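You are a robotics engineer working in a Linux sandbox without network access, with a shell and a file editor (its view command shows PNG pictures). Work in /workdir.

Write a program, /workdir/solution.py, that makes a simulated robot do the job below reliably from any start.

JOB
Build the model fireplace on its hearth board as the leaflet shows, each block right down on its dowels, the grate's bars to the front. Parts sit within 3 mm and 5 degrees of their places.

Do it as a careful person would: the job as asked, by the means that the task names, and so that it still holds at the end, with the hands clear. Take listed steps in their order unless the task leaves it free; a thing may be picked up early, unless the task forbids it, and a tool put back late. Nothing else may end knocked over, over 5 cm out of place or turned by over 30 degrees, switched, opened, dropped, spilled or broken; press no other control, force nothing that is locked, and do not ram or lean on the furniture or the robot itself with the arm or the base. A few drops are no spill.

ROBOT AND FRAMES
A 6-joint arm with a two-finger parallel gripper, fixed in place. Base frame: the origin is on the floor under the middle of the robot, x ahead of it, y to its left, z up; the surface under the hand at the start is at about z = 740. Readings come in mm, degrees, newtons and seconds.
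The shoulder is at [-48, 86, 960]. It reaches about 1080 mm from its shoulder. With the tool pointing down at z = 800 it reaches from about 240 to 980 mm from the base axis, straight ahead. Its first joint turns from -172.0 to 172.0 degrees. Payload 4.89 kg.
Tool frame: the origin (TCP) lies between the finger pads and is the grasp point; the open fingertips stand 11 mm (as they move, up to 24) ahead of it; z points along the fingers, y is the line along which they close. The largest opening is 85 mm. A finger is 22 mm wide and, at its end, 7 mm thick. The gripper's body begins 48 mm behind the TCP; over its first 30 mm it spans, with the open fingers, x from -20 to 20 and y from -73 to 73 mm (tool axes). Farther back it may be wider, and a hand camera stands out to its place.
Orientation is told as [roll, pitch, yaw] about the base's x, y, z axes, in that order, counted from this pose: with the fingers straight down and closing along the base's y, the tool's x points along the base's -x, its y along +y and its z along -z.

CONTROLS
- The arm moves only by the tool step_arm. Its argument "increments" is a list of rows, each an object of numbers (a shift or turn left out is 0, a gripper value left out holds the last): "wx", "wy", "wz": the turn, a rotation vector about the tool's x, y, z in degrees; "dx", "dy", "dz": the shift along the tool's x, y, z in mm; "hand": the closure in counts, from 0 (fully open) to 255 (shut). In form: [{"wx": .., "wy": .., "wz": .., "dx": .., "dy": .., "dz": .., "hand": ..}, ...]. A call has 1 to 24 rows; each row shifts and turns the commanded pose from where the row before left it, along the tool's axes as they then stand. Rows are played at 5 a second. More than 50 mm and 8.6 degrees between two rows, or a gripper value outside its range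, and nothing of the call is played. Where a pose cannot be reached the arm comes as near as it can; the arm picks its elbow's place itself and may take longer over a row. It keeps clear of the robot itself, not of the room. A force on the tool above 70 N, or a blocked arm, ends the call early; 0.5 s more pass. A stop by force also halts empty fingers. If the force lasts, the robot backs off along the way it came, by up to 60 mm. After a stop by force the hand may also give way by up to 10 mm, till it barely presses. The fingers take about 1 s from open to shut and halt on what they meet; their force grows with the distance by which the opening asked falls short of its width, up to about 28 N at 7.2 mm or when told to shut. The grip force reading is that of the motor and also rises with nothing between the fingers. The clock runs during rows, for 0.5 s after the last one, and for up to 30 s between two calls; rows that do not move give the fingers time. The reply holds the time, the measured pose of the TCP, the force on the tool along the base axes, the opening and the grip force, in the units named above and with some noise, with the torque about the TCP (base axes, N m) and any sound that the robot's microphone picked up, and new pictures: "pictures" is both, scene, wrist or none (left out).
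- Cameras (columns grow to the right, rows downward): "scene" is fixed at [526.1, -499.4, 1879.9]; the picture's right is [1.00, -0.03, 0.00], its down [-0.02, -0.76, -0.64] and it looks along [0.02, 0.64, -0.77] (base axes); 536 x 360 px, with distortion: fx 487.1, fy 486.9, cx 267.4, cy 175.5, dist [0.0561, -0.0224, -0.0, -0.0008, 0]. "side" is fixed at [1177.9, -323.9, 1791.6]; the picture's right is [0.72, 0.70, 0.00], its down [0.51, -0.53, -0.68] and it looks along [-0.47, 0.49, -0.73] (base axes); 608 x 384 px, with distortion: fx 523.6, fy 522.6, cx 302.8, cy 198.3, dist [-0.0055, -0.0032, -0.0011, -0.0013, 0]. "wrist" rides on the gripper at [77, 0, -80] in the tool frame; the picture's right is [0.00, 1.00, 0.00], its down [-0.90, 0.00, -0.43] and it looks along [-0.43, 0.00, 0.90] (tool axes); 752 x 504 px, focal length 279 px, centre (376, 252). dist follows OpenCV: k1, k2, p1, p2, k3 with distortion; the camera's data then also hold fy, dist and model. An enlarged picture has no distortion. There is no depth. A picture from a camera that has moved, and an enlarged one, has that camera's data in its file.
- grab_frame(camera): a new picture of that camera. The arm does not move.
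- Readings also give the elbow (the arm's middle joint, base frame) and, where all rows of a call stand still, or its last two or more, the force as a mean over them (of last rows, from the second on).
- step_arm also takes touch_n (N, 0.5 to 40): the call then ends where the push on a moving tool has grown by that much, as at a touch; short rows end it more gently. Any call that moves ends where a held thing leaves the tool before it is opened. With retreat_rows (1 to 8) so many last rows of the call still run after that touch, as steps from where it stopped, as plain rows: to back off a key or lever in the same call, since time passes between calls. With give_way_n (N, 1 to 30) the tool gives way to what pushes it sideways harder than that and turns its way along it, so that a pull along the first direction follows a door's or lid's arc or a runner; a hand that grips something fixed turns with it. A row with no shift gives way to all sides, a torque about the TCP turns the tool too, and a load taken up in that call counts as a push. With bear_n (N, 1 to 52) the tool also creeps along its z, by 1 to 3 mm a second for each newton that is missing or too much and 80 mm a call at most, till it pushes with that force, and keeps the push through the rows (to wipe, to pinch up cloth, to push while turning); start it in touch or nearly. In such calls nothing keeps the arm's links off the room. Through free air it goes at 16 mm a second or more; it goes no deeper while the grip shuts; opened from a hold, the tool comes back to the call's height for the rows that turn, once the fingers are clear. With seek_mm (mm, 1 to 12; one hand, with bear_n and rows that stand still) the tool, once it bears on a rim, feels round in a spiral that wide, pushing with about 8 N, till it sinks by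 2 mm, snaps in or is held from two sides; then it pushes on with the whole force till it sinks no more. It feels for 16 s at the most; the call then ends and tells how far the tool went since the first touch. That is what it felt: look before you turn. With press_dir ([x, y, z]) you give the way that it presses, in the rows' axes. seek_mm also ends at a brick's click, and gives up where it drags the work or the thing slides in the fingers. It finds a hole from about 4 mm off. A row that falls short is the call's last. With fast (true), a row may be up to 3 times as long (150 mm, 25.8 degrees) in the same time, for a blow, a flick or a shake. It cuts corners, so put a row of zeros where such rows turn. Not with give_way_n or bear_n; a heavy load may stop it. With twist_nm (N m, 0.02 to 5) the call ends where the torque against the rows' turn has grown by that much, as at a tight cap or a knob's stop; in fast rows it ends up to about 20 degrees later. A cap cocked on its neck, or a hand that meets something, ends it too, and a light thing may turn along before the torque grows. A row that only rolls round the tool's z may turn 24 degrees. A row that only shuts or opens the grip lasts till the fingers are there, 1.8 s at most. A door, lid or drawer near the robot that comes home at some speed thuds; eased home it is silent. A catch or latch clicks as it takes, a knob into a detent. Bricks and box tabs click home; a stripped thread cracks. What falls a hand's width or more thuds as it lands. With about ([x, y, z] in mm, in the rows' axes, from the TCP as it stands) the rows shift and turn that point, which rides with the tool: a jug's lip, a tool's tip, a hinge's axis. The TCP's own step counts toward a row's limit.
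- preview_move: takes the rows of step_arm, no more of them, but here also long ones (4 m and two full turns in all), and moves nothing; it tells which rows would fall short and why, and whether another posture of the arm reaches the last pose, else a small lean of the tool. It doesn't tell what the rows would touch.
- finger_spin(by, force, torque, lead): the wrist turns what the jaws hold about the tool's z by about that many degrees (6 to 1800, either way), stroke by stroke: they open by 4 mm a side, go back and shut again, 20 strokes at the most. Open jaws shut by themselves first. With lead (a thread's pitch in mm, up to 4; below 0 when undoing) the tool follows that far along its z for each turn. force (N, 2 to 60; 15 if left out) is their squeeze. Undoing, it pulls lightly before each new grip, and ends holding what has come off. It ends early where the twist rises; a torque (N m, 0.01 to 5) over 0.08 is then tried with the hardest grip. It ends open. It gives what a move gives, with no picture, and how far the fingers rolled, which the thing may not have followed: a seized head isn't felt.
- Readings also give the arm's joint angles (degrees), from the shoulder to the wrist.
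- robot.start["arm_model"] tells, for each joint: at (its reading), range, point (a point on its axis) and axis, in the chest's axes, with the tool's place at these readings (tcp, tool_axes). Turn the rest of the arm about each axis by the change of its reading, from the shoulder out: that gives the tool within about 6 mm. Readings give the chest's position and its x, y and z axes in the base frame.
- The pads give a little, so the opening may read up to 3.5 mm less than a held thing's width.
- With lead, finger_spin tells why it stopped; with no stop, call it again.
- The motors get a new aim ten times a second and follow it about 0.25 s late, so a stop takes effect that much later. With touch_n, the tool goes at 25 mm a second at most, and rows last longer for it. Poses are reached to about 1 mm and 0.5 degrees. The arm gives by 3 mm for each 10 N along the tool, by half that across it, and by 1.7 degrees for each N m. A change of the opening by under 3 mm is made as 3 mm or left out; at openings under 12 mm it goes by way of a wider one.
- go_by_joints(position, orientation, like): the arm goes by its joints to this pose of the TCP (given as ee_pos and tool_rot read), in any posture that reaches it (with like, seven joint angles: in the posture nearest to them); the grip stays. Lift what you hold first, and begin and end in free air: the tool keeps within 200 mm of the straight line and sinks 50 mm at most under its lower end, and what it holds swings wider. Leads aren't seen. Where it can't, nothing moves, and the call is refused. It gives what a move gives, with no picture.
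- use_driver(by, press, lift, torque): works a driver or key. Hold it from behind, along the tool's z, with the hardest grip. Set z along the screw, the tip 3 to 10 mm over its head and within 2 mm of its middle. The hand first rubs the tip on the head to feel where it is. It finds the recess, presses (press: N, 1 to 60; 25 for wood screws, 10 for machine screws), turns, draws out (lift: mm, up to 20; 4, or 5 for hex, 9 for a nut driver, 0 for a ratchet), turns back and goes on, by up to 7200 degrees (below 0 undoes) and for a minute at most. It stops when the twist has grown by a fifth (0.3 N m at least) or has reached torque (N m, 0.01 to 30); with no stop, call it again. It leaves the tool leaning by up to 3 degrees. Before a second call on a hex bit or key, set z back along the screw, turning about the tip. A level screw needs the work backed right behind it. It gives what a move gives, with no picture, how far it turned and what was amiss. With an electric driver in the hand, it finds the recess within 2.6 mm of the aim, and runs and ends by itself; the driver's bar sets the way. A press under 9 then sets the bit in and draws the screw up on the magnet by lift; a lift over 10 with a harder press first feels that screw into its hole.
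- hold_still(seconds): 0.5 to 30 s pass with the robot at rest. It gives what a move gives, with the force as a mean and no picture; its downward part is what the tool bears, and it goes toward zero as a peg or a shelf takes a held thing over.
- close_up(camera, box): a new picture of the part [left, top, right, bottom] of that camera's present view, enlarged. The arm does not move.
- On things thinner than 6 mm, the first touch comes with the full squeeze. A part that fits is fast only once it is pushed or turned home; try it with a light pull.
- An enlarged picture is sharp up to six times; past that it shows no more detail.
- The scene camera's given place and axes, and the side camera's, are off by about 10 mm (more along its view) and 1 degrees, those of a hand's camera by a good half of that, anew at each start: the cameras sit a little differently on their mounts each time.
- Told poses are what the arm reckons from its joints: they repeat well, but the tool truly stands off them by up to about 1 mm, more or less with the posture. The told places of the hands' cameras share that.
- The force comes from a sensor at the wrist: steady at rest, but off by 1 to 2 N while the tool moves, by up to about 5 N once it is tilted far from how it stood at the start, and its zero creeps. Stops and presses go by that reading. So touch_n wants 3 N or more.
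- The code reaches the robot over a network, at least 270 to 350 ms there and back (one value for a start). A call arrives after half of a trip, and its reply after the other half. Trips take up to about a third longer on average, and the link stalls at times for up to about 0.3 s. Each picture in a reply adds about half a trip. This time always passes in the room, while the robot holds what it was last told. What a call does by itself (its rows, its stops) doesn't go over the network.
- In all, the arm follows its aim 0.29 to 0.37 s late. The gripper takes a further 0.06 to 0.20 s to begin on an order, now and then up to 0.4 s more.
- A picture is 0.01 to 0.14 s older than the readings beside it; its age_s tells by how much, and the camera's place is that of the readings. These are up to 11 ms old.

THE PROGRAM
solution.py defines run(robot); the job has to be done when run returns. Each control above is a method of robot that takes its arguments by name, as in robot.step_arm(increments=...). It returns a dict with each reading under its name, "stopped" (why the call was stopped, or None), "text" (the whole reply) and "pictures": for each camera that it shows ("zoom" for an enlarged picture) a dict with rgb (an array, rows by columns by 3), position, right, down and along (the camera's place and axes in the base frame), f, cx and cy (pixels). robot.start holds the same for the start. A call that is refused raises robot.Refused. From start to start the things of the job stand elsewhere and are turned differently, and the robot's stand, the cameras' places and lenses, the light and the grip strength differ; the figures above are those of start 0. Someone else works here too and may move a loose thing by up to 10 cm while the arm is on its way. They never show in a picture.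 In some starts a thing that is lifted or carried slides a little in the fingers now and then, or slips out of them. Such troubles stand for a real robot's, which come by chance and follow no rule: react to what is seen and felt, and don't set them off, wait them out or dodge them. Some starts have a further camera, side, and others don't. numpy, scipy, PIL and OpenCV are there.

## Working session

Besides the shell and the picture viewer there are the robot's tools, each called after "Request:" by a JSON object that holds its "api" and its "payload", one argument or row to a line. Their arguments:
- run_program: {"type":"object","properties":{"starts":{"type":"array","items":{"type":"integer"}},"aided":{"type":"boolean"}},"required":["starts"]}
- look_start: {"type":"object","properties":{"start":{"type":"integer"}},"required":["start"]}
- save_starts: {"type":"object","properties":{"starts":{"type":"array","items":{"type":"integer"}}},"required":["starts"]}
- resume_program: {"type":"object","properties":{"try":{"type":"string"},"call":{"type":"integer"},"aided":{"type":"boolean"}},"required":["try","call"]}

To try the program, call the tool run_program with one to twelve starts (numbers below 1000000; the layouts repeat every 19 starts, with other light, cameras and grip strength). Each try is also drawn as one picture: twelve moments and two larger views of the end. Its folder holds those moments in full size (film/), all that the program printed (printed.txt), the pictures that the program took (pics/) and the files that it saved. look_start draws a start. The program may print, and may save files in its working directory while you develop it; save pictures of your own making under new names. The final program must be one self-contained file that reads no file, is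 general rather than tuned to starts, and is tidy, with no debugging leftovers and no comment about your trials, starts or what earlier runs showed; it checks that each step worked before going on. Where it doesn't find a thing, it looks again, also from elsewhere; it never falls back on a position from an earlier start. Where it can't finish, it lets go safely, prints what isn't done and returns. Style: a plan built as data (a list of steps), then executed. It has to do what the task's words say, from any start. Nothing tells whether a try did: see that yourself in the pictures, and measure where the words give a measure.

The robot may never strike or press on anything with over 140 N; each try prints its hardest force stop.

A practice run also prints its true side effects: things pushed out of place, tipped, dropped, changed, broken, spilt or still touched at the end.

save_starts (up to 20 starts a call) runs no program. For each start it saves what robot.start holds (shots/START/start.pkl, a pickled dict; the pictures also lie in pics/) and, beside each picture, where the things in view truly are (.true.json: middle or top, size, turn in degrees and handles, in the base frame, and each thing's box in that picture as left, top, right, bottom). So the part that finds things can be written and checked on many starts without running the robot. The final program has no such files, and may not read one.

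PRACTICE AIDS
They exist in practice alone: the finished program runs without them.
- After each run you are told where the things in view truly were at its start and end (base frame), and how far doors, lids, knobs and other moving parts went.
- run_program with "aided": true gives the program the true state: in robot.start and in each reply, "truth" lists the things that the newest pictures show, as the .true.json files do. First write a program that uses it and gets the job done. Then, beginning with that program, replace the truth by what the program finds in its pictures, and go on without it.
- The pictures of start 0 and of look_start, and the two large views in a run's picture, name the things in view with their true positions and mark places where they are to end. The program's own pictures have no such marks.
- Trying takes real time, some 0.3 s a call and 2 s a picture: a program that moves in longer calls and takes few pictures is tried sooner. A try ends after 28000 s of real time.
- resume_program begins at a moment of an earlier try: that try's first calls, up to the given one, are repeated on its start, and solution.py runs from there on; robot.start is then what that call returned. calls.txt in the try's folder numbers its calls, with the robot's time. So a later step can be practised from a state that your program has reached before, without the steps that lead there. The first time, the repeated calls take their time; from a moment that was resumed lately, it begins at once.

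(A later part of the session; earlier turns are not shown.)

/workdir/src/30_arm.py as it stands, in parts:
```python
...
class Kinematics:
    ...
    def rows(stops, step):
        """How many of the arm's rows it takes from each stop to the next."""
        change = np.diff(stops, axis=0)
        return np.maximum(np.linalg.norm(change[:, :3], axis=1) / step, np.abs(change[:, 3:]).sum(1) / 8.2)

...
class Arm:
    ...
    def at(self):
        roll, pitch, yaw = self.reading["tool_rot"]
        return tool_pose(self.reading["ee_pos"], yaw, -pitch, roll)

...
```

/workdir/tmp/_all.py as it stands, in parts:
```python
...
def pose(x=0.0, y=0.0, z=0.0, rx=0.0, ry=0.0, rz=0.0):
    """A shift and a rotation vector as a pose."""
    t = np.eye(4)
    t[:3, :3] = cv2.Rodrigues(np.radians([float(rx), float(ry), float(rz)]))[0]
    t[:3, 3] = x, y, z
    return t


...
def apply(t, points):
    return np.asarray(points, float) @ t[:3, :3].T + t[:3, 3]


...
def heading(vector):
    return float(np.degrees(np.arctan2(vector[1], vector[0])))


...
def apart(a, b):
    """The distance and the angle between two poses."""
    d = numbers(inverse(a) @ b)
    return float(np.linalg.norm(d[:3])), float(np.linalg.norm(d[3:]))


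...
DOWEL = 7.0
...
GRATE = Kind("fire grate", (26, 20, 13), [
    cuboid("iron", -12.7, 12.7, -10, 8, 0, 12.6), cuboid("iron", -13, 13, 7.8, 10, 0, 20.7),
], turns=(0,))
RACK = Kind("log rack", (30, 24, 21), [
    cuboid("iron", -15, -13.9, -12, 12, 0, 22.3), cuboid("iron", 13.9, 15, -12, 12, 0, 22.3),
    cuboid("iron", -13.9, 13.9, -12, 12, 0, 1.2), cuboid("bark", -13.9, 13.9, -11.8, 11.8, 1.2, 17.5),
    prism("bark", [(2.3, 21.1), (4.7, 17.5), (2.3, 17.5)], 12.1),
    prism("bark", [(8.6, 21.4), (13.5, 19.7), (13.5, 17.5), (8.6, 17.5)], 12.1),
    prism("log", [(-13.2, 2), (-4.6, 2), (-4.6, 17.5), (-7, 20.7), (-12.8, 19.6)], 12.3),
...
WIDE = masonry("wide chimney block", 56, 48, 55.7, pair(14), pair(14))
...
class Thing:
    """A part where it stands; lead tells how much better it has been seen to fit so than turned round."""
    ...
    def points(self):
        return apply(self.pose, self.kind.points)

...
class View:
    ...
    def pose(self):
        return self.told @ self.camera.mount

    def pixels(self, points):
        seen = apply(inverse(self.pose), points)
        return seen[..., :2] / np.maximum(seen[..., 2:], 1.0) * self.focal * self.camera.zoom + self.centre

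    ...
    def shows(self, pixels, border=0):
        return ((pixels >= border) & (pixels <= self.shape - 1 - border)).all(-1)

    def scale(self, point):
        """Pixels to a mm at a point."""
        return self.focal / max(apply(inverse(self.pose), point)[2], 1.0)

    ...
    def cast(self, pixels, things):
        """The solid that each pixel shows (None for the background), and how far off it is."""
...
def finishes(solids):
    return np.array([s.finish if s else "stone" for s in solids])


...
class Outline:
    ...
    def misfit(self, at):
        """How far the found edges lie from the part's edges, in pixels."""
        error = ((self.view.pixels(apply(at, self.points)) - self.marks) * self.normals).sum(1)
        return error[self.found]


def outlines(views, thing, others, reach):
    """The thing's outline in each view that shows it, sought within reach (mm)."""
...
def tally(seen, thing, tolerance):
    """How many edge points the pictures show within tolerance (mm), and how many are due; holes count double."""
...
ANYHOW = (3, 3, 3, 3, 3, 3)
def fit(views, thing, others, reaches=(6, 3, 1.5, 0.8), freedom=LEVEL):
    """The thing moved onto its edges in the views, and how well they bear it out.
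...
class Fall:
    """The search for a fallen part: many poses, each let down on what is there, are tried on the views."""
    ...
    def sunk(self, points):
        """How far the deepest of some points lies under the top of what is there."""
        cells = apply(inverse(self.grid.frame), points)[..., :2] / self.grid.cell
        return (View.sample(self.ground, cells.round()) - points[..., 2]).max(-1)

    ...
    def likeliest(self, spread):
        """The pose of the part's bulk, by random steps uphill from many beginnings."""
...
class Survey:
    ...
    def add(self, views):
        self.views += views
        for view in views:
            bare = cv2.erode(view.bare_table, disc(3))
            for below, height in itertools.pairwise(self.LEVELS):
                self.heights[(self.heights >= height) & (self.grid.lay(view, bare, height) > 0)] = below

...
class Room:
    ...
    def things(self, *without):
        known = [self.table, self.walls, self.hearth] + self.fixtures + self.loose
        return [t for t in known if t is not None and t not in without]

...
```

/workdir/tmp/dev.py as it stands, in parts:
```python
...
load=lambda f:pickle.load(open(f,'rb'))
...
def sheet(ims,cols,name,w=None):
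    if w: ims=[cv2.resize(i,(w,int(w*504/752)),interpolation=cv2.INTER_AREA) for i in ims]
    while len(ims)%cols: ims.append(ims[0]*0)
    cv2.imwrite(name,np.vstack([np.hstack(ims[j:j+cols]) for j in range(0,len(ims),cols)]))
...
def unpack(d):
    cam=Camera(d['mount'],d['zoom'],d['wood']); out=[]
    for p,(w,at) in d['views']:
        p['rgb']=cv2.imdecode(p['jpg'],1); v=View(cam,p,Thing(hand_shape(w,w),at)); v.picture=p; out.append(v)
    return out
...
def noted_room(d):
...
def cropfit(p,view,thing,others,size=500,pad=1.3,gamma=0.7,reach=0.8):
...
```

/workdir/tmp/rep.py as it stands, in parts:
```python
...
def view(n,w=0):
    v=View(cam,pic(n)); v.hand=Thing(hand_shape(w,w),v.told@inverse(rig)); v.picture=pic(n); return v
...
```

View /workdir/tmp/o.png

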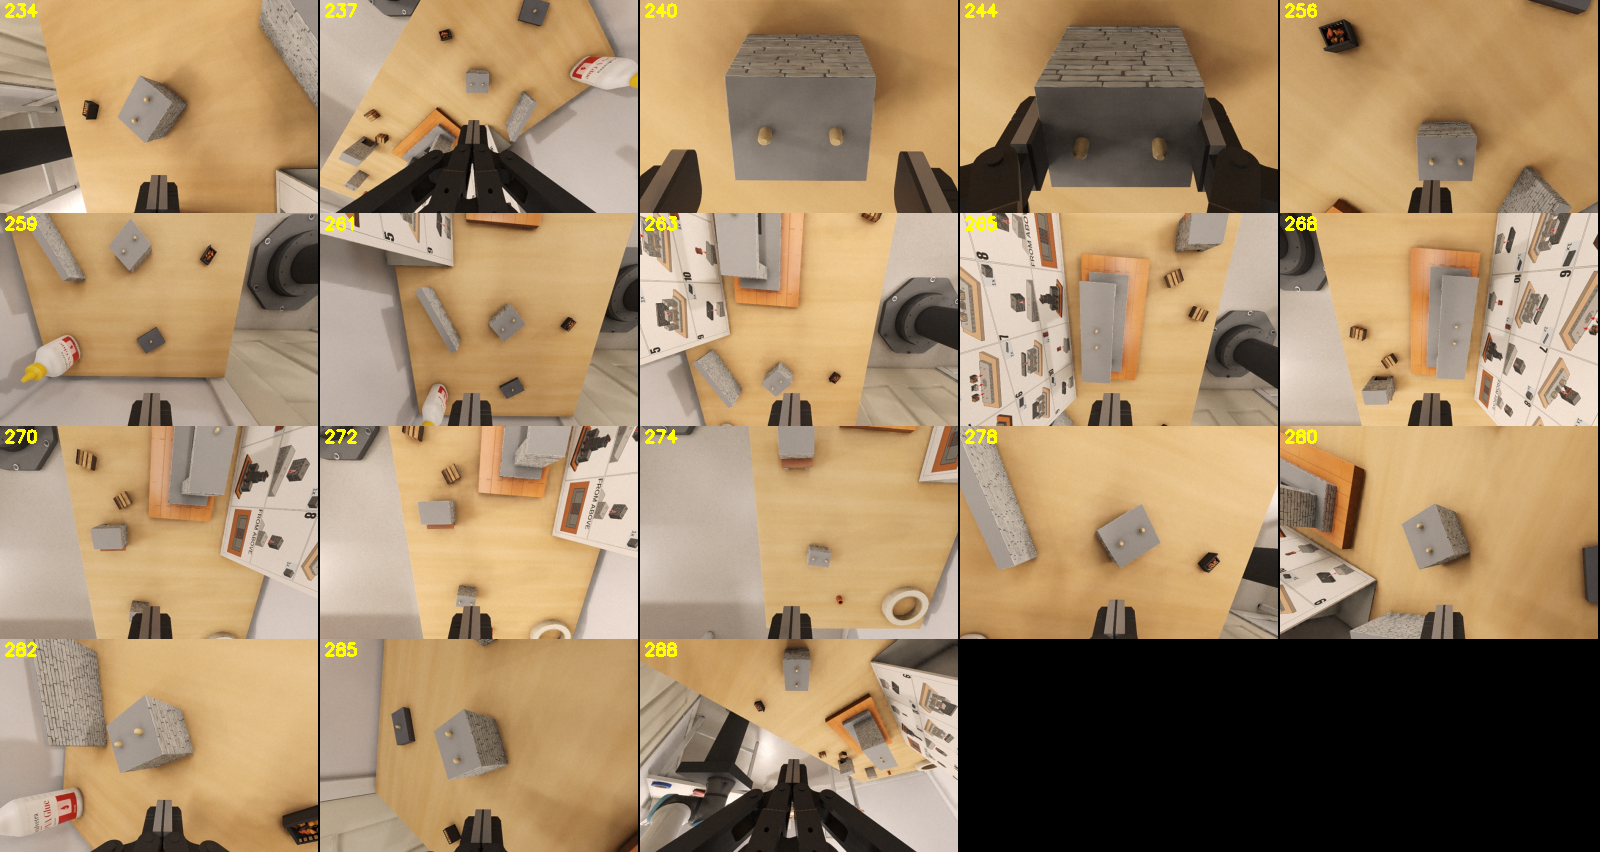

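```bash
cd /workdir && ls tmp/t*.py | tr '\n' ' '; cat tmp/rep.py; ls runs/047_start425/*survey* runs/047_start429/*survey*; grep -l "propose" tmp/t*.py
```

```text
tmp/t1.py tmp/t10.py tmp/t11.py tmp/t12.py tmp/t13.py tmp/t14.py tmp/t15.py tmp/t16.py tmp/t17.py tmp/t18.py tmp/t19.py tmp/t2.py tmp/t20.py tmp/t21.py tmp/t22.py tmp/t23.py tmp/t24.py tmp/t25.py tmp/t26.py tmp/t27.py tmp/t28.py tmp/t29.py tmp/t3.py tmp/t30.py tmp/t31.py tmp/t32.py tmp/t33.py tmp/t34.py tmp/t35.py tmp/t36.py tmp/t37.py tmp/t38.py tmp/t39.py tmp/t4.py tmp/t40.py tmp/t41.py tmp/t42.py tmp/t43.py tmp/t44.py tmp/t45.py tmp/t46.py tmp/t47.py tmp/t5.py tmp/t50.py tmp/t51.py tmp/t52.py tmp/t53.py tmp/t54.py tmp/t55.py tmp/t56.py tmp/t57.py tmp/t58.py tmp/t59.py tmp/t6.py tmp/t60.py tmp/t61.py tmp/t62.py tmp/t63.py tmp/t64.py tmp/t65.py tmp/t66.py tmp/t67.py tmp/t68.py tmp/t69.py tmp/t7.py tmp/t70.py tmp/t71.py tmp/t72.py tmp/t73.py tmp/t74.py tmp/t75.py tmp/t76.py tmp/t8.py tmp/t80.py tmp/t81.py tmp/t82.py tmp/t83.py tmp/t84.py tmp/t9.py tmp/t90.py exec(open('/workdir/tmp/rooms.py').read())
import json,os
def note(*a,**k): pass
def note_sure(t,s): t.sure=s
def pic(n):
    p=json.load(open(f'{D}/pics/{n:03d}_zoom.json')); p['rgb']=cv2.imread(f'{D}/pics/{n:03d}_zoom.png')[...,::-1].copy(); return p
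ns=sorted(int(f.split('_')[0]) for f in os.listdir(D+'/pics') if f.endswith('zoom.png'))
st=load('shots/%s/start.pkl'%D.split('start')[1]); arm=Arm(type('R',(),dict(start=st)))
cam=Camera(); cam.learn_wood([pic(n) for n in ns[:3]])
rig=inverse(arm.at)@View(cam,st['pictures']['wrist']).told
def view(n,w=0):
    v=View(cam,pic(n)); v.hand=Thing(hand_shape(w,w),v.told@inverse(rig)); v.picture=pic(n); return v
wide=[view(n,85) for n in ns[:3]]; views=[view(n,0) for n in ns[3:11]]; close=[view(n,0) for n in ns[11:17]]
table,walls=find_table(wide,TABLE_TOP); hearth=first_sight(cam,wide+views,table); table,walls=find_table(views,TABLE_TOP)
print(calibrate(cam,wide+views+close,hearth,[table],3), numbers(hearth.pose))
table,walls=find_table(views,hearth.pose[2,3])
runs/047_start425/n001_survey.pkl
runs/047_start425/n003_survey.pkl
runs/047_start425/n045_survey.pkl
runs/047_start425/n051_survey.pkl
runs/047_start425/n053_survey.pkl
runs/047_start425/n060_survey.pkl
runs/047_start425/n062_survey.pkl
runs/047_start425/n075_survey.pkl
runs/047_start425/n080_survey.pkl
runs/047_start425/n087_survey.pkl
runs/047_start425/n093_survey.pkl
runs/047_start429/n001_survey.pkl
runs/047_start429/n003_survey.pkl
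runs/047_start429/n052_survey.pkl
runs/047_start429/n061_survey.pkl
runs/047_start429/n063_survey.pkl
runs/047_start429/n065_survey.pkl
runs/047_start429/n086_survey.pkl
tmp/t35.py
tmp/t36.py
tmp/t81.py
```

```bash
cd /workdir && cat tmp/rooms.py; echo ----; cat tmp/t81.py; echo ----; cat tmp/base.py | head -40
```

```text
exec(open('/workdir/tmp/dev.py').read())
sys.path.insert(0,'/workdir/tmp'); from lay import things as lay_things
def true_room(s):
    T=lay_things(s); st=load(f'/workdir/shots/{s}/start.pkl'); room=Room(Kinematics(st))
    at,lf=load('/workdir/tmp/tables.pkl')[s]; at=moved(at,[0,0,740-at[2,3]]); lf=moved(lf,[0,0,740-lf[2,3]])
    room.table,room.walls=[Thing(k,at) for k in furniture(1200,472)]
    th=true_things(T); room.hearth=[t for t in th if t.kind is HEARTH][0]
    room.fixtures=[Thing(LEAFLET,lf)]+[Thing(Kind('clutter',(0,0,0),[Solid('stone',corners(block(70,70,200)),at@pose(-520,165)),Solid('stone',corners(block(112,112,30)),at@pose(509,156))],margin=2.0),np.eye(4))]
    room.loose=[t for t in th if t.kind not in(HEARTH,LEAFLET)]
    return room
def draw_room(room,paths=(),k=0.6):
    im=np.full((int(600*k),int(1300*k),3),255,np.uint8); back=inverse(room.table.pose)
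    P=lambda p:((apply(back,p)[...,:2]*[1,-1]+[650,270])*k).astype(np.int32)
    for t in room.things(room.walls):
        for s in t.kind.solids: cv2.polylines(im,[cv2.convexHull(P(apply(t.pose,s.points)))],True,(0,110,0) if t in room.loose else (120,120,120),1,cv2.LINE_AA)
    a=np.radians(np.arange(-40,100,2)); cv2.polylines(im,[P(np.c_[60+920*np.cos(a),920*np.sin(a),a*0])],False,(200,200,255),1)
    for pts,col in paths: cv2.polylines(im,[P(pts)],False,col,1,cv2.LINE_AA)
    return im
def add_part(room,step,place):
    solids=room.hearth.kind.solids+[Solid(s.finish,s.points,place) for s in step.kind.solids]
    room.hearth=Thing(Kind(HEARTH.name,HEARTH.size,solids),room.hearth.pose)
----
D='runs/043_start1021'
exec(open('/workdir/tmp/rep.py').read())
sc=Scout(type('R',(),dict(start=st))); sc.camera=cam; room=sc.room
room.table,room.walls=table,walls; room.hearth=hearth
sc.survey(wide+views,[s.kind for s in PLAN])
room.loose=[t for t in room.loose if t.kind in(SLIM,COPING,POT)]
room.hearth=Thing(hearth_with(PLAN[:8]),hearth.pose)
sv=sc.survey([view(n) for n in ns if 352<=n<=367],[SLIM,COPING,POT])
sv.add([view(375),view(377)]); sv.propose(WIDE,np.array([531,702,740.])); print(sv.match(WIDE,[],FAINT,5)); sc.adopt(sv)
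pickle.dump(dict(done=[s.name for s in PLAN[:8]],clutter=[(s.own,s.frame) for t in room.fixtures if t.kind.name=='clutter' for s in t.kind.solids],things=[(t.kind.name,t.pose,t.kind.size) for t in room.things()]),open('tmp/room1021.pkl','wb'))
for t in room.things(): print(t.kind.name,numbers(inverse(room.table.pose)@t.pose),t.kind.size)
for t in room.fixtures:
    if t.kind.name=='clutter':
        for s in t.kind.solids: print(numbers(inverse(room.table.pose)@s.frame),np.ptp(s.own,axis=0))
ims=[]
for n in (352,354,375,377):
    v=view(n); im=np.ascontiguousarray(v.picture['rgb'][...,::-1])
    for t in room.loose+room.fixtures: wire(im,v,t)
    ims.append(im)
sheet(ims,2,'tmp/o.png')
----
import numpy as np, cv2, pickle, json, time
from scipy.spatial.transform import Rotation as Rot
R0=np.diag([-1.,1,-1])
def rot_of(r): return Rot.from_euler('xyz',r['tool_rot'],degrees=True).as_matrix()@R0
def toolR(yaw,pitch=0,roll=0): return Rot.from_euler('xyz',[roll,-pitch,yaw],degrees=True).as_matrix()@R0
class Arm:
    def __init__(s,robot):
        s.r=robot; s.last=robot.start
    @property
    def p(s): return np.array(s.last['ee_pos'])
    @property
    def R(s): return rot_of(s.last)
    def rows(s,p,R,step=45,ang=8,hand=None):
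        p0,Ra=s.p,s.R
        w=Rot.from_matrix(Ra.T@R).as_rotvec()
        n=max(1,int(np.ceil(max(np.linalg.norm(p-p0)/step,np.degrees(np.linalg.norm(w))/ang))))
        rows=[]
        for i in range(n):
            Ri=Ra@Rot.from_rotvec(w*i/n).as_matrix()
            d=Ri.T@(p-p0)/n; ww=np.degrees(w)/n
            row=dict(dx=d[0],dy=d[1],dz=d[2],wx=ww[0],wy=ww[1],wz=ww[2])
            row={k:float(v) for k,v in row.items()}
            if hand is not None: row['hand']=hand
            rows.append(row)
        return rows
    def move(s,p,R=None,step=45,hand=None,**kw):
        p=np.array(p,float); R=s.R if R is None else R
        rows=s.rows(p,R,step,hand=hand)
        for i in range(0,len(rows),24):
            s.last=s.r.step_arm(increments=rows[i:i+24],**kw)
            if s.last['stopped']: print('STOP',s.last['stopped']); break
        return s.last
    def err(s,p,R): return np.round(s.p-p,2),np.round(np.degrees(Rot.from_matrix(s.R@R.T).as_rotvec()),2)
```

```bash
cd /workdir && cat tmp/dev.py; echo ----; cat tmp/t36.py; grep -c "fallen" runs/0[2-4]*/log.txt | awk -F: '$2>0' | wc -l; du -sh runs | cut -f1; df -h /workdir | tail -1
```

```text
import pickle,sys,glob,json,time
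_src=''.join(open(f).read() for f in sorted(glob.glob('/workdir/src/[0-9]*.py')))
exec(compile(_src,'/workdir/tmp/_all.py','exec')); open('/workdir/tmp/_all.py','w').write(_src)
np.set_printoptions(precision=2,suppress=True,linewidth=170)
load=lambda f:pickle.load(open(f,'rb'))
KINDS={'hearth board':HEARTH,'log rack':RACK,'brick pier':PIER,'fire grate':GRATE,'chimney breast':BREAST,'brick wall panel':PANEL,'brick lintel':LINTEL,'wide chimney block':WIDE,'slim chimney block':SLIM,'chimney coping':COPING,'chimney pot':POT,'leaflet':LEAFLET}
def true_things(T):
    out=[]
    for t in T:
        if t['name'] in KINDS:
            p=pose(*t['centre'][:2],740,rz=t['yaw'])
            if t['name']=='chimney breast': p=p@pose(y=6.5)
            out.append(Thing(KINDS[t['name']],p))
    return out
def overlay(rgb,view,thing,others=[],wire=False):
    im=np.ascontiguousarray(rgb[...,::-1]).copy(); S=lambda q:tuple((q*16).astype(int))
    if wire:
        for s in thing.kind.solids:
            cv2.polylines(im,[(cv2.convexHull(view.pixels(apply(thing.pose,s.points)).astype('f4'))*16).astype(int)],True,(255,255,0),1,cv2.LINE_AA,4)
    for o in outlines([view],thing,others,0.8):
        for q,f in zip(view.pixels(apply(thing.pose,o.points)),o.found): cv2.circle(im,S(q),24,(0,255,0) if f else (0,0,255),-1,cv2.LINE_AA,4)
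    return im
def sheet(ims,cols,name,w=None):
    if w: ims=[cv2.resize(i,(w,int(w*504/752)),interpolation=cv2.INTER_AREA) for i in ims]
    while len(ims)%cols: ims.append(ims[0]*0)
    cv2.imwrite(name,np.vstack([np.hstack(ims[j:j+cols]) for j in range(0,len(ims),cols)]))
def camof(s):
    m,z,w=load('/workdir/tmp/cams.pkl')[s]; return Camera(m,z,w)
def wire(im,view,thing,k=1,off=(0,0),col=(255,255,0)):
    for s in thing.kind.solids:
        cv2.polylines(im,[(cv2.convexHull(((view.pixels(apply(thing.pose,s.points))-off+.5)*k-.5).astype('f4'))*16).astype(int)],True,col,1,cv2.LINE_AA,4)
    return im
def crop(p,view,thing,size=500,pad=1.3,draw=True,gamma=0.7):
    px=view.pixels(thing.points); c=(px.min(0)+px.max(0))/2; r=np.ptp(px,axis=0).max()/2*pad; k=size/(2*r); off=c-r
    im=cv2.warpAffine(np.ascontiguousarray(p['rgb'][...,::-1]),np.array([[k,0,(-off[0]+.5)*k-.5],[0,k,(-off[1]+.5)*k-.5]]),(size,size),flags=cv2.INTER_CUBIC)
    im=(255*(im/255)**gamma).astype('u1')
    return wire(im,view,thing,k,off) if draw else im
ALLK={k.name:k for k in [HEARTH,GRATE,RACK,BREAST,PIER,PANEL,LINTEL,WIDE,SLIM,COPING,POT,LEAFLET,TAPE]}
def unpack(d):
    cam=Camera(d['mount'],d['zoom'],d['wood']); out=[]
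    for p,(w,at) in d['views']:
        p['rgb']=cv2.imdecode(p['jpg'],1); v=View(cam,p,Thing(hand_shape(w,w),at)); v.picture=p; out.append(v)
    return out
_KIN=[]
def noted_room(d):
    if not _KIN: _KIN.append(Kinematics(load('/workdir/shots/0/start.pkl')))
    room=Room(_KIN[0])
    for n,p,size in d['things']:
        if n=='table': room.table,room.walls=[Thing(k,p) for k in furniture(*size[:2])]
        elif n=='hearth board': room.hearth=Thing(hearth_with([s for s in PLAN if s.name in d['done']]),p)
        elif n in("leaflet","glue bottle","tape roll"): room.fixtures.append(Thing(ALLK[n],p))
        elif n in ALLK: room.loose.append(Thing(ALLK[n],p))
    if d['clutter']: room.fixtures.append(Thing(Kind('clutter',(0,0,0),[Solid('stone',o,f) for o,f in d['clutter']],margin=2.0),np.eye(4)))
    return room
def noted(f):
    """view, thing, others, dict from a note file"""
    d=load(f); v=unpack(d)[0]; room=noted_room(d); d['picture']=v.picture
    thing=Thing(room.hearth.kind if d['kind']=='hearth board' else ALLK[d['kind']],d['pose'])
    return v,thing,[t for t in room.things() if not(t.kind.name==thing.kind.name and apart(t.pose,thing.pose)[0]<12)],d
def cropfit(p,view,thing,others,size=500,pad=1.3,gamma=0.7,reach=0.8):
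    px=view.pixels(thing.points); c=(px.min(0)+px.max(0))/2; r=np.ptp(px,axis=0).max()/2*pad; k=size/(2*r); off=c-r
    im=crop(p,view,thing,size,pad,False,gamma)
    for o in outlines([view],thing,others,reach):
        q=view.pixels(apply(thing.pose,o.points)); e=np.abs(((q-o.marks)*o.normals).sum(1))
        for a,m,f,ee in zip(q,o.marks,o.found,e):
            good=f and ee<max(1.2,0.6*reach*view.scale(thing.middle))
            cv2.circle(im,tuple((((a-off+.5)*k-.5)*16).astype(int)),28,(0,255,0) if good else (0,255,255) if f else (0,0,255),-1,cv2.LINE_AA,4)
    return im
def note(*a): pass
def note_sure(t,s): t.sure=s
----
exec(open('/workdir/tmp/dev.py').read())
rng=np.random.default_rng(1); seen=set()
for f in sorted(x for r in sys.argv[1:] for x in glob.glob(r+'/n*_survey.pkl')):
    d=load(f)
    if len(d['views'])<11 or not d['truth']: continue
    for t in d['truth']:
        name=[n for n in ALLK if t['name'].endswith(n)]; c=np.array(t['centre']); key=(f[:14],t['name'],tuple((c/20).round()))
        if t.get('tilt',0)<20 or not name or key in seen: continue
        vs=unpack(d); room=noted_room(d); kind=ALLK[name[0]]
        if max([v.scale(c) for v in vs if v.shows(v.pixels(c),60)],default=0)<2: continue
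        seen.add(key)
        known=[x for x in room.things() if x.kind.name!='clutter' and not(x.kind is kind and np.linalg.norm(x.middle-c)<15)]
        S=Survey.__new__(Survey); S.views,S.known,S.likely,S.table=vs,known,[],room.table
        info=[]; note=lambda *a:info.append('%.2f %.2f'%(a[3],a[4][0]/10))
        t0=time.time(); S.propose(kind,np.r_[c[:2]+rng.normal(0,25,2),740]); p=S.likely[0]; ok=S.match(kind,[],0,5)
        print(f[5:-11],name[0][-12:],info[0],'m %.2f'%(ok.sure if ok else 0),'err',(apply(p.pose,(kind.points.min(0)+kind.points.max(0))/2)-c).round(1),'tilt %.0f/%.0f'%(np.degrees(np.arccos(np.clip(p.pose[2,2],-1,1))),t['tilt']),'%.0fs'%(time.time()-t0),flush=True)
91
24G
/dev/vda        252G   25G   57G  31% /
```

```bash
cd /workdir && cat > tmp/t91.py <<'EOF'
exec(open('/workdir/tmp/dev.py').read())
ims=[]
for f in ['runs/047_start425/n062_survey.pkl','runs/047_start429/n061_survey.pkl']:
    d=load(f); vs=unpack(d)[:12]; room=noted_room(d); kind=WIDE
    t=[t for t in d['truth'] if t['name'].endswith(kind.name)][0]; c=np.array(t['centre'])
    known=[x for x in room.things() if x.kind.name!='clutter' and x.kind is not kind]
    fall=Fall(vs,known,kind,np.r_[c[:2],740]); at,views,kn=fall.likeliest(35),fall.views[:4],fall.known
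    print(f,[round(v.scale(c),1) for v in views],apply(at,kind.body.mean(0))-c,t['yaw'],room.table.pose[2,3])
    flips=[Thing(kind,at@fl) for fl in kind.flips]; depths=np.array([fall.sunk(fl.points) for fl in flips]); out=[]
    for fl,dp in zip(flips,depths):
        p,s=fit(views,fl,kn,(4,2,1.5,1),ANYHOW); n,du=tally(outlines(views,p,kn,1.5),p,0.9)
        out.append((3*n-du,n,du,round(s,2),round(float(dp-depths.min()),1),p.pose[2,:3].round(1).tolist(),round(heading(p.pose[:,0])),p))
    out.sort(key=lambda o:-o[0])
    for o in out[:10]: print(*o[:-1])
    true=Thing(kind,pose(*c[:2],room.table.pose[2,3],rz=t['yaw']))
    true,s=fit(views,true,kn,(2,1.5,1)); print('true',s,tally(outlines(views,true,kn,1.5),true,0.9))
    ims+=[cropfit(v.picture,v,true,kn,380,reach=1.5) for v in views]
sheet(ims,4,'tmp/o.png')
EOF
python3 tmp/t91.py
```

```text
runs/047_start425/n062_survey.pkl [np.float64(2.3), np.float64(2.1), np.float64(1.9), np.float64(1.9)] [-0.62 -0.16 -3.37] -91.0 739.5054815212347
760 490 710 0.69 10.4 [-0.0, -0.0, -1.0] -91
760 490 710 0.69 10.4 [0.0, 0.0, -1.0] 89
522 292 354 0.82 3.6 [0.0, -0.0, 1.0] 89
522 292 354 0.82 3.6 [-0.0, 0.0, 1.0] -91
516 324 456 0.71 4.1 [1.0, 0.0, 0.0] -123
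516 324 456 0.71 4.1 [-1.0, -0.0, 0.0] 57
444 272 372 0.73 4.1 [-1.0, 0.0, -0.0] 61
444 272 372 0.73 4.1 [1.0, -0.0, -0.0] -119
76 156 392 0.4 0.0 [0.0, 1.0, 0.1] 88
76 156 392 0.4 0.0 [-0.0, -1.0, 0.1] -92
true 0.7740112994350282 (np.int64(274), np.int64(354))
runs/047_start429/n061_survey.pkl [np.float64(3.8), np.float64(1.9), np.float64(1.8), np.float64(1.1)] [ 2.41 -1.33 -1.04] -43.0 740.2395094590337
97 116 251 0.46 3.5 [-0.0, 0.0, 1.0] 137
97 116 251 0.46 3.5 [0.0, -0.0, 1.0] -43
52 126 326 0.39 4.0 [1.0, -0.0, 0.1] -35
52 126 326 0.39 4.0 [-1.0, 0.0, 0.1] 145
-2 178 536 0.33 9.1 [0.0, -0.0, -1.0] -43
-2 178 536 0.33 9.1 [-0.0, 0.0, -1.0] 137
-20 64 212 0.3 4.0 [-1.0, 0.0, -0.0] 131
-20 64 212 0.3 4.0 [1.0, -0.0, -0.0] -49
-28 114 370 0.31 0.0 [0.1, 1.0, -0.0] -131
-28 114 370 0.31 0.0 [-0.1, -1.0, -0.0] 49
true 0.39920948616600793 (np.int64(101), np.int64(253))
```

View /workdir/tmp/o.png

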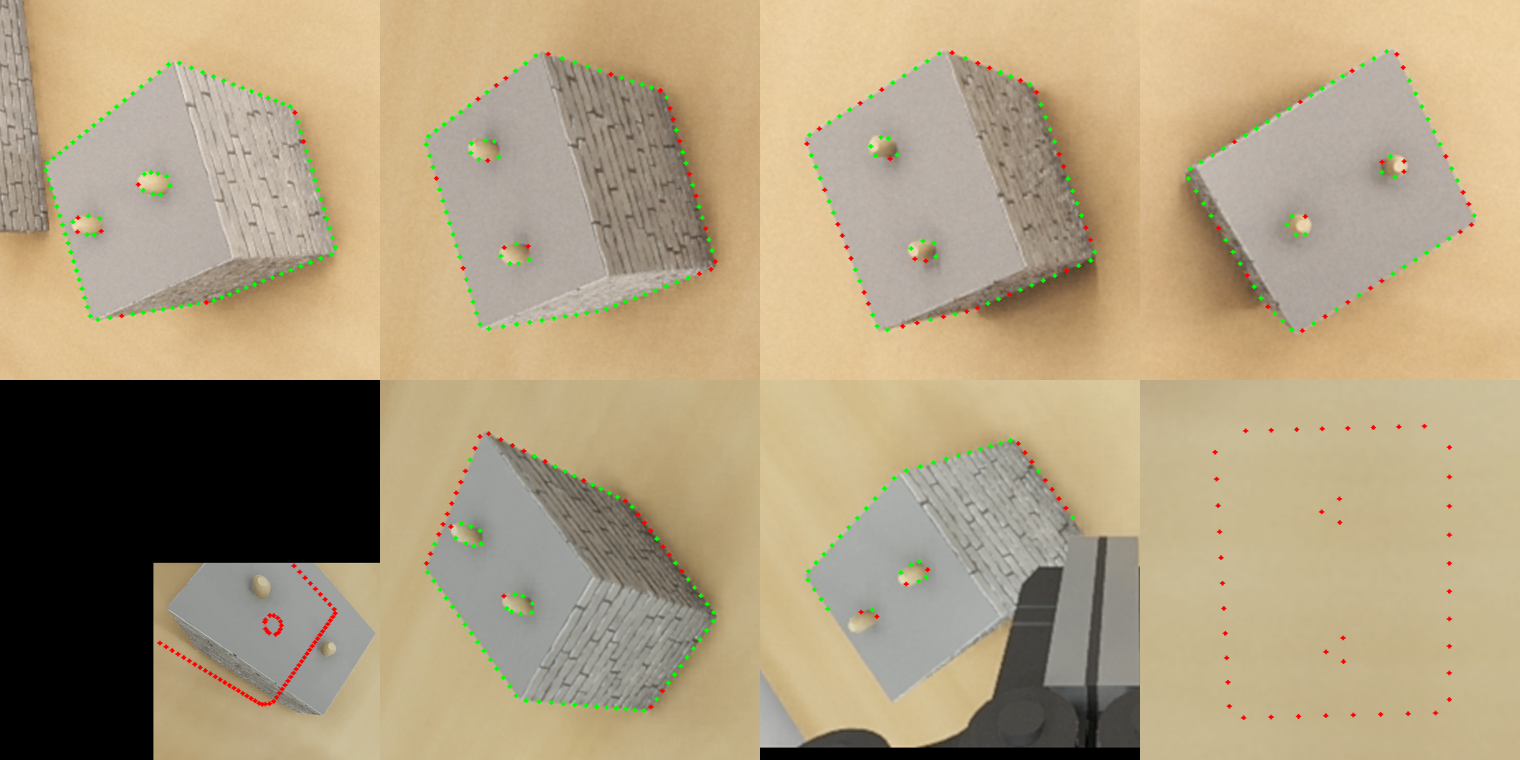

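```bash
cd /workdir && cat > tmp/t92.py <<'EOF'
exec(open('/workdir/tmp/dev.py').read())
seen=set(); out=[]; half=int(sys.argv[1])
Fall.evidence=lambda s,v:None
def cats(views,p,kn):
    r=np.zeros((3,2))
    for o in outlines(views,p,kn,1.5):
        px=o.view.pixels(apply(p.pose,o.points)); f=finishes(o.view.cast(px-0.8*o.normals,[p])[0])
        good=np.zeros(len(f),bool); good[o.found]=np.abs(o.misfit(p.pose))<max(1.2,0.9*o.view.scale(p.middle))
        k=np.where(o.hollow,1,np.where(f=='wood',2,0))
        for j in range(3): r[j]+=good[k==j].sum(),(k==j).sum()
    return r
for D in sorted(glob.glob('runs/0[2-4]*_start*'))[half::2]:
    if int(D[5:8])<26: continue
    try: L=open(D+'/log.txt').read().split('\n')
    except OSError: continue
    for i,l in enumerate(L):
        if ' survey ' not in l or 'fallen' not in L[i-1]: continue
        f=D+'/n%03d_survey.pkl'%int(l.split()[0]); d=load(f); vs=None
        try: room=noted_room(d)
        except Exception as e: continue
        for part in room.loose:
            kind=part.kind
            if kind in(GRATE,RACK): continue
            mid=apply(part.pose,(kind.points.min(0)+kind.points.max(0))/2)
            T=[t for t in d['truth'] or [] if t['name'].endswith(kind.name) and np.linalg.norm(t['centre']-mid)<9]
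            key=(D,kind.name,tuple((mid/20).round()))
            if not T or key in seen: continue
            vs=vs or unpack(d); t=T[0]
            if sum(v.scale(mid)>1.6 for v in vs if v.shows(v.pixels(mid),50))<2: continue
            seen.add(key)
            known=[x for x in room.things() if x.kind.name!='clutter' and x is not part]
            fall=Fall(vs,known,kind,np.r_[mid[:2],740]); views,kn=fall.views[:4],fall.known
            flips=[Thing(kind,part.pose@fl) for fl in kind.flips]; depths=np.array([fall.sunk(fl.points) for fl in flips]); rows=[]; got=[]
            for fl,dp in zip(flips,depths):
                if dp>=depths.min()+DOWEL-2 or any(apart(g@pose(rz=a),fl.pose)[1]<5 for g in got for a in kind.turns): continue
                got.append(fl.pose); p,s=fit(views,fl,kn,(4,2,1.5,1),ANYHOW)
                rows.append(dict(sure=s,c=cats(views,p,kn),tilt=np.degrees(np.arccos(np.clip(p.pose[2,2],-1,1))),err=np.linalg.norm(apply(p.pose,(kind.points.min(0)+kind.points.max(0))/2)-t['centre']),pose=p.pose))
            out.append(dict(f=f,kind=kind.name,tilt=t['tilt'],rows=rows))
    pickle.dump(out,open(f'tmp/flip{half}.pkl','wb'))
print(len(out))
EOF
export OMP_NUM_THREADS=1 OPENBLAS_NUM_THREADS=1; (python3 tmp/t92.py 0 > tmp/a.txt 2>&1 &  python3 tmp/t92.py 1 > tmp/b.txt 2>&1; wait); tail -3 tmp/a.txt tmp/b.txt
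```

```text
tail: option used in invalid context -- 3
```

```bash
cd /workdir && cat tmp/a.txt tmp/b.txt; cat > tmp/t93.py <<'EOF'
import pickle,numpy as np,itertools
from collections import Counter
C=[c for h in (0,1) for c in pickle.load(open(f'tmp/flip{h}.pkl','rb'))]
ok=lambda c,r:abs(r['tilt']-c['tilt'])<12 and r['err']<min(x['err'] for x in c['rows'] if abs(x['tilt']-c['tilt'])<12)+1.5
C=[c for c in C if any(abs(r['tilt']-c['tilt'])<12 for r in c['rows'])]
C=[c for c in C if not all(ok(c,r) for r in c['rows'])]
print(len(C),Counter(c['kind'] for c in C))
def margins(w,t):
    M=[]
    for c in C:
        s=np.array([w@(r['c'][:,0]-t*r['c'][:,1]) for r in c['rows']]); g=np.array([ok(c,r) for r in c['rows']])
        M.append(s[g].max()-s[~g].max())
    return np.array(M)
M=margins(np.array([1,2,1]),np.ones(3)/3)
for m,c in sorted(zip(M,C),key=lambda x:x[0])[:22]:
    w=np.array([1,2,1]); sc=lambda r:w@(r['c'][:,0]-r['c'][:,1]/3)
    a=max([r for r in c['rows'] if ok(c,r)],key=sc); b=max([r for r in c['rows'] if not ok(c,r)],key=sc)
    print('%.0f'%m,c['f'][5:-11],c['kind'][-12:],c['tilt'],a['c'].astype(int).tolist(),'vs %.0f'%b['tilt'],b['c'].astype(int).tolist())
for w,t in [((1,2,1),1/3),((1,2,2),1/3),((1,2,3),1/3),((1,2,4),1/3),((1,2,1),.4),((1,2,1),.5),((1,2,3),.4),((1,2,3),.5),((1,1,3),.4),((1,1,2),.5)]:
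    M=margins(np.array(w),np.ones(3)*t); print(w,round(t,2),(M<0).sum(),np.sort(M)[:14].round())
EOF
python3 tmp/t93.py
```

```text
Traceback (most recent call last):
  File "/workdir/tmp/t92.py", line 18, in <module>
    f=D+'/n%03d_survey.pkl'%int(l.split()[0]); d=load(f); vs=None
                                                 ~~~~^^^
  File "<string>", line 5, in <lambda>
FileNotFoundError: [Errno 2] No such file or directory: 'runs/029_start200/n024_survey.pkl'
Traceback (most recent call last):
  File "/workdir/tmp/t92.py", line 18, in <module>
    f=D+'/n%03d_survey.pkl'%int(l.split()[0]); d=load(f); vs=None
                                                 ~~~~^^^
  File "<string>", line 5, in <lambda>
FileNotFoundError: [Errno 2] No such file or directory: 'runs/029_start201/n046_survey.pkl'
20 Counter({'chimney pot': 7, 'wide chimney block': 4, 'wall panel': 4, 'chimney breast': 2, 'brick pier': 2, 'lintel': 1})
-36 026_start38/n005 himney block 0 [[211, 242], [0, 0], [32, 38]] vs 90 [[192, 242], [76, 117], [0, 0]]
-24 028_start113/n058 himney block 0 [[210, 308], [0, 0], [51, 56]] vs 91 [[236, 305], [38, 62], [0, 15]]
16 028_start104/n101 himney block 0 [[161, 202], [0, 0], [32, 43]] vs 90 [[154, 201], [14, 29], [1, 4]]
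20 028_start113/n107 brick pier 90 [[162, 233], [34, 77], [1, 1]] vs 90 [[161, 230], [0, 0], [0, 7]]
24 028_start108/n007 himney block 0 [[224, 298], [0, 0], [47, 58]] vs 90 [[184, 269], [35, 45], [0, 18]]
63 028_start113/n097 brick pier 90 [[229, 331], [36, 60], [6, 10]] vs 90 [[231, 331], [4, 52], [0, 11]]
115 028_start102/n094 wall panel 0 [[215, 273], [0, 0], [0, 0]] vs 180 [[213, 273], [0, 170], [0, 0]]
118 026_start40/n130 wall panel 0 [[220, 281], [0, 0], [0, 0]] vs 180 [[222, 281], [0, 180], [0, 0]]
122 027_start47/n175 chimney pot 90 [[86, 101], [47, 58], [0, 0]] vs 94 [[1, 98], [27, 55], [0, 0]]
130 027_start45/n211 chimney pot 90 [[74, 87], [51, 80], [0, 0]] vs 99 [[7, 88], [15, 66], [0, 0]]
137 028_start108/n007 imney breast 0 [[322, 430], [0, 0], [0, 0]] vs 0 [[183, 423], [0, 0], [0, 0]]
141 027_start51/n166 wall panel 0 [[263, 331], [0, 0], [0, 0]] vs 180 [[265, 331], [0, 215], [0, 0]]
159 026_start52/n186 lintel 2 [[173, 231], [0, 0], [40, 54]] vs 177 [[179, 229], [0, 216], [0, 0]]
167 028_start123/n007 imney breast 0 [[338, 406], [0, 0], [0, 0]] vs 0 [[172, 410], [0, 0], [0, 0]]
173 028_start108/n007 wall panel 0 [[225, 306], [0, 0], [0, 0]] vs 180 [[227, 306], [0, 262], [0, 0]]
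185 028_start113/n024 chimney pot 0 [[78, 96], [128, 166], [0, 0]] vs 179 [[88, 102], [11, 104], [0, 0]]
190 027_start58/n038 chimney pot 0 [[75, 87], [119, 134], [0, 0]] vs 180 [[71, 87], [7, 77], [0, 0]]
198 026_start52/n006 chimney pot 0 [[71, 91], [133, 169], [0, 0]] vs 87 [[17, 102], [24, 52], [0, 0]]
229 027_start71/n006 chimney pot 0 [[78, 95], [146, 174], [0, 0]] vs 92 [[17, 104], [23, 52], [0, 0]]
244 026_start40/n036 chimney pot 0 [[91, 101], [156, 186], [0, 0]] vs 180 [[96, 101], [5, 107], [0, 0]]
(1, 2, 1) 0.33 2 [-36. -24.  16.  20.  24.  63. 115. 118. 122. 130. 137. 141. 159. 167.]
(1, 2, 2) 0.33 1 [-16.  13.  23.  34.  58.  69. 115. 118. 122. 130. 137. 141. 167. 173.]
(1, 2, 3) 0.33 0 [  3.  26.  50.  52.  76.  91. 115. 118. 122. 130. 137. 141. 167. 173.]
(1, 2, 4) 0.33 0 [ 22.  29.  70.  82.  88. 115. 118. 122. 125. 130. 137. 141. 167. 173.]
(1, 2, 1) 0.4 2 [-23. -19.  10.  17.  25.  62. 121. 128. 136. 138. 142. 168. 170. 177.]
(1, 2, 1) 0.5 3 [-11.  -6.  -3.  19.  28.  60. 120. 126. 136. 160. 165. 168. 171. 172.]
(1, 2, 3) 0.4 0 [ 11.  16.  48.  50.  75.  87. 121. 128. 136. 138. 142. 168. 170. 177.]
(1, 2, 3) 0.5 0 [  2.  23.  42.  50.  74.  82. 120. 126. 136. 160. 165. 168. 171. 172.]
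(1, 1, 3) 0.4 0 [ 13.  40.  46.  50.  63.  70.  70.  84.  85.  93.  93.  98. 103. 103.]
(1, 1, 2) 0.5 0 [  3.  26.  28.  30.  39.  67.  79.  86.  87.  88.  88.  96. 101. 102.]
```

```bash
cd /workdir && sed -i "s|f=D+'/n%03d_survey.pkl'%int(l.split()\[0\]); d=load(f); vs=None|f=D+'/n%03d_survey.pkl'%int(l.split()[0]); vs=None|; s|try: room=noted_room(d)|try: d=load(f); room=noted_room(d)|" tmp/t92.py && export OMP_NUM_THREADS=1 OPENBLAS_NUM_THREADS=1; (python3 tmp/t92.py 0 > tmp/a.txt 2>&1 &  python3 tmp/t92.py 1 > tmp/b.txt 2>&1; wait); cat tmp/a.txt tmp/b.txt; sed -i 's/((1,2,4),1\/3),/((1,2,4),1\/3),((1,2,5),1\/3),((1,2,6),1\/3),((1,2,5),.4),/' tmp/t93.py; python3 tmp/t93.py
```

```text
133
128
129 Counter({'wide chimney block': 42, 'wall panel': 26, 'chimney breast': 25, 'chimney pot': 24, 'brick pier': 7, 'lintel': 5})
-81 042_start409/n013 himney block 0 [[117, 193], [0, 0], [13, 23]] vs 90 [[88, 144], [99, 145], [1, 9]]
-53 031_start317/n186 himney block 0 [[227, 285], [0, 0], [47, 52]] vs 90 [[221, 281], [93, 140], [0, 16]]
-50 036_start351/n018 himney block 0 [[161, 226], [0, 0], [34, 37]] vs 90 [[143, 218], [93, 146], [0, 4]]
-36 026_start38/n005 himney block 0 [[211, 242], [0, 0], [32, 38]] vs 90 [[192, 242], [76, 117], [0, 0]]
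-30 037_start348/n098 himney block 0 [[173, 217], [0, 0], [20, 34]] vs 88 [[96, 212], [111, 162], [0, 0]]
-28 037_start355/n220 himney block 0 [[162, 193], [0, 0], [24, 28]] vs 91 [[140, 195], [82, 148], [0, 0]]
-26 037_start352/n017 himney block 0 [[133, 189], [0, 0], [16, 23]] vs 85 [[59, 181], [102, 148], [0, 0]]
-25 041_start364/n126 himney block 0 [[183, 250], [0, 0], [35, 44]] vs 89 [[163, 220], [58, 90], [0, 1]]
-25 042_start405/n013 himney block 0 [[175, 244], [0, 0], [37, 48]] vs 90 [[154, 244], [75, 121], [0, 7]]
-25 036_start347/n014 himney block 0 [[151, 182], [0, 0], [24, 34]] vs 91 [[148, 182], [48, 82], [0, 3]]
-24 028_start113/n058 himney block 0 [[210, 308], [0, 0], [51, 56]] vs 91 [[236, 305], [38, 62], [0, 15]]
-22 047_start426/n045 himney block 0 [[240, 281], [0, 0], [41, 50]] vs 91 [[206, 268], [74, 108], [2, 5]]
-15 037_start355/n030 himney block 0 [[261, 342], [0, 0], [62, 80]] vs 90 [[237, 320], [66, 97], [0, 0]]
-15 031_start317/n039 himney block 0 [[127, 183], [0, 0], [22, 29]] vs 90 [[122, 184], [40, 69], [0, 5]]
-11 031_start316/n356 wall panel 75 [[183, 326], [0, 15], [0, 0]] vs 103 [[184, 325], [0, 0], [0, 0]]
-6 047_start425/n062 himney block 0 [[243, 300], [0, 0], [45, 54]] vs 90 [[242, 295], [42, 77], [2, 7]]
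-1 042_start410/n013 himney block 0 [[222, 283], [0, 0], [53, 66]] vs 90 [[203, 283], [50, 73], [0, 0]]
-1 036_start345/n246 himney block 0 [[246, 305], [0, 0], [47, 56]] vs 90 [[222, 298], [52, 76], [0, 8]]
1 042_start407/n165 himney block 90 [[225, 301], [28, 62], [10, 14]] vs 91 [[218, 299], [29, 39], [0, 19]]
2 047_start426/n092 himney block 0 [[237, 328], [0, 0], [37, 62]] vs 90 [[209, 307], [49, 83], [1, 26]]
10 047_start425/n087 himney block 90 [[231, 308], [34, 47], [18, 23]] vs 90 [[239, 310], [43, 78], [0, 14]]
12 041_start362/n006 himney block 0 [[174, 287], [0, 0], [42, 65]] vs 90 [[168, 287], [29, 65], [0, 0]]
(1, 2, 1) 0.33 18 [-81. -53. -50. -36. -30. -28. -26. -25. -25. -25. -24. -22. -15. -15.]
(1, 2, 2) 0.33 12 [-74. -27. -21. -18. -17. -16. -13. -11. -11.  -5.  -2.  -1.   2.  12.]
(1, 2, 3) 0.33 5 [-67. -13. -11.  -9.  -4.   1.   3.   3.  13.  16.  17.  21.  22.  24.]
(1, 2, 4) 0.33 4 [-59. -11.  -4.  -1.  16.  16.  19.  22.  24.  27.  29.  30.  31.  35.]
(1, 2, 5) 0.33 2 [-52. -11.   5.   8.  27.  30.  30.  31.  31.  32.  35.  36.  41.  42.]
(1, 2, 6) 0.33 2 [-45. -11.  13.  16.  29.  30.  31.  35.  35.  36.  44.  45.  49.  53.]
(1, 2, 5) 0.4 2 [-41. -13.  15.  19.  22.  23.  31.  41.  41.  43.  44.  44.  45.  46.]
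(1, 2, 1) 0.4 16 [-66. -37. -34. -23. -19. -18. -16. -13. -12. -12. -11. -10.  -9.  -8.]
(1, 2, 1) 0.5 11 [-44. -16. -13. -11.  -8.  -8.  -6.  -6.  -3.  -2.  -1.   0.   4.   4.]
(1, 2, 3) 0.4 2 [-53. -13.   2.   6.   7.   8.  11.  16.  16.  16.  17.  18.  22.  28.]
(1, 2, 3) 0.5 2 [-34. -16.   2.   7.  14.  18.  20.  23.  24.  24.  26.  27.  35.  36.]
(1, 1, 3) 0.4 2 [-12.  -7.  10.  13.  20.  21.  23.  23.  24.  27.  27.  30.  30.  31.]
(1, 1, 2) 0.5 2 [-12.  -9.   3.   3.  13.  17.  18.  18.  19.  20.  22.  22.  26.  26.]
```

```bash
cd /workdir && cat >> tmp/t93.py <<'EOF'
print()
for w,t in [((1,2,8),1/3),((1,2,10),1/3),((1,2,12),1/3),((1,2,16),1/3),((1,2,8),.4),((1,2,10),.4),((1,2,12),.4)]:
    M=margins(np.array(w),np.ones(3)*t); print(w,round(t,2),(M<0).sum(),np.sort(M)[:14].round())
T=np.array([max([r for r in c['rows'] if ok(c,r)],key=lambda r:r['sure'])['c'][2] for c in C]); print(sorted((round(a/b,2),int(b)) for a,b in T.tolist() if b)[:14])
F=np.array([r['c'][2] for c in C for r in c['rows'] if not ok(c,r)]); print(sorted(((round(a-b/3,1),int(a),int(b)) for a,b in F.tolist() if b),reverse=True)[:10])
EOF
python3 tmp/t93.py | tail -9; grep -n "tally\|hollow\|right_way_up" src/*.py
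```

```text
(1, 2, 8) 0.33 2 [-30. -11.  30.  31.  31.  33.  35.  35.  36.  41.  48.  49.  53.  55.]
(1, 2, 10) 0.33 2 [-15. -11.  30.  31.  35.  36.  40.  41.  47.  48.  49.  49.  53.  55.]
(1, 2, 12) 0.33 2 [-11.  -1.  30.  31.  35.  35.  36.  45.  49.  53.  53.  55.  58.  63.]
(1, 2, 16) 0.33 1 [-11.  21.  29.  30.  31.  35.  36.  49.  53.  55.  56.  58.  63.  65.]
(1, 2, 8) 0.4 2 [-21. -13.  32.  33.  34.  40.  41.  44.  44.  47.  60.  65.  65.  66.]
(1, 2, 10) 0.4 2 [-13.  -9.  38.  40.  41.  44.  44.  47.  47.  53.  60.  65.  66.  68.]
(1, 2, 12) 0.4 1 [-13.   4.  41.  44.  44.  44.  47.  47.  59.  60.  65.  66.  67.  68.]
[(0.0, 2), (0.0, 4), (0.15, 20), (0.25, 4), (0.25, 4), (0.44, 16), (0.44, 18), (0.57, 23), (0.59, 34), (0.6, 10), (0.6, 62), (0.65, 65), (0.7, 23), (0.7, 54)]
[(2.7, 20, 52), (1.3, 4, 8), (1.3, 2, 2), (1.0, 3, 6), (1.0, 2, 3), (0.7, 3, 7), (0.7, 2, 4), (0.7, 1, 1), (0.3, 2, 5), (0.3, 2, 5)]
src/40_vision.py:157:    hollow: np.ndarray
src/40_vision.py:199:        rise[self.hollow] = 2 * np.abs(rise[self.hollow])
src/40_vision.py:223:def tally(seen, thing, tolerance):
src/40_vision.py:227:        weights = 1 + outline.hollow
src/40_vision.py:236:    near, due = tally(seen, thing, tolerance)
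src/40_vision.py:250:def right_way_up(views, ways, others):
src/40_vision.py:252:    counts = [tally(outlines(views, way, others, 1.5), way, 0.9) for way in ways]
src/45_search.py:290:        part = right_way_up(views, list(fits), known)
src/45_search.py:302:        return tally(outlines(views, part, self.known, 1.5), part, 0.9)[0] > 24
src/70_build.py:98:            seen = right_way_up(views, [seen] + over, others)
```

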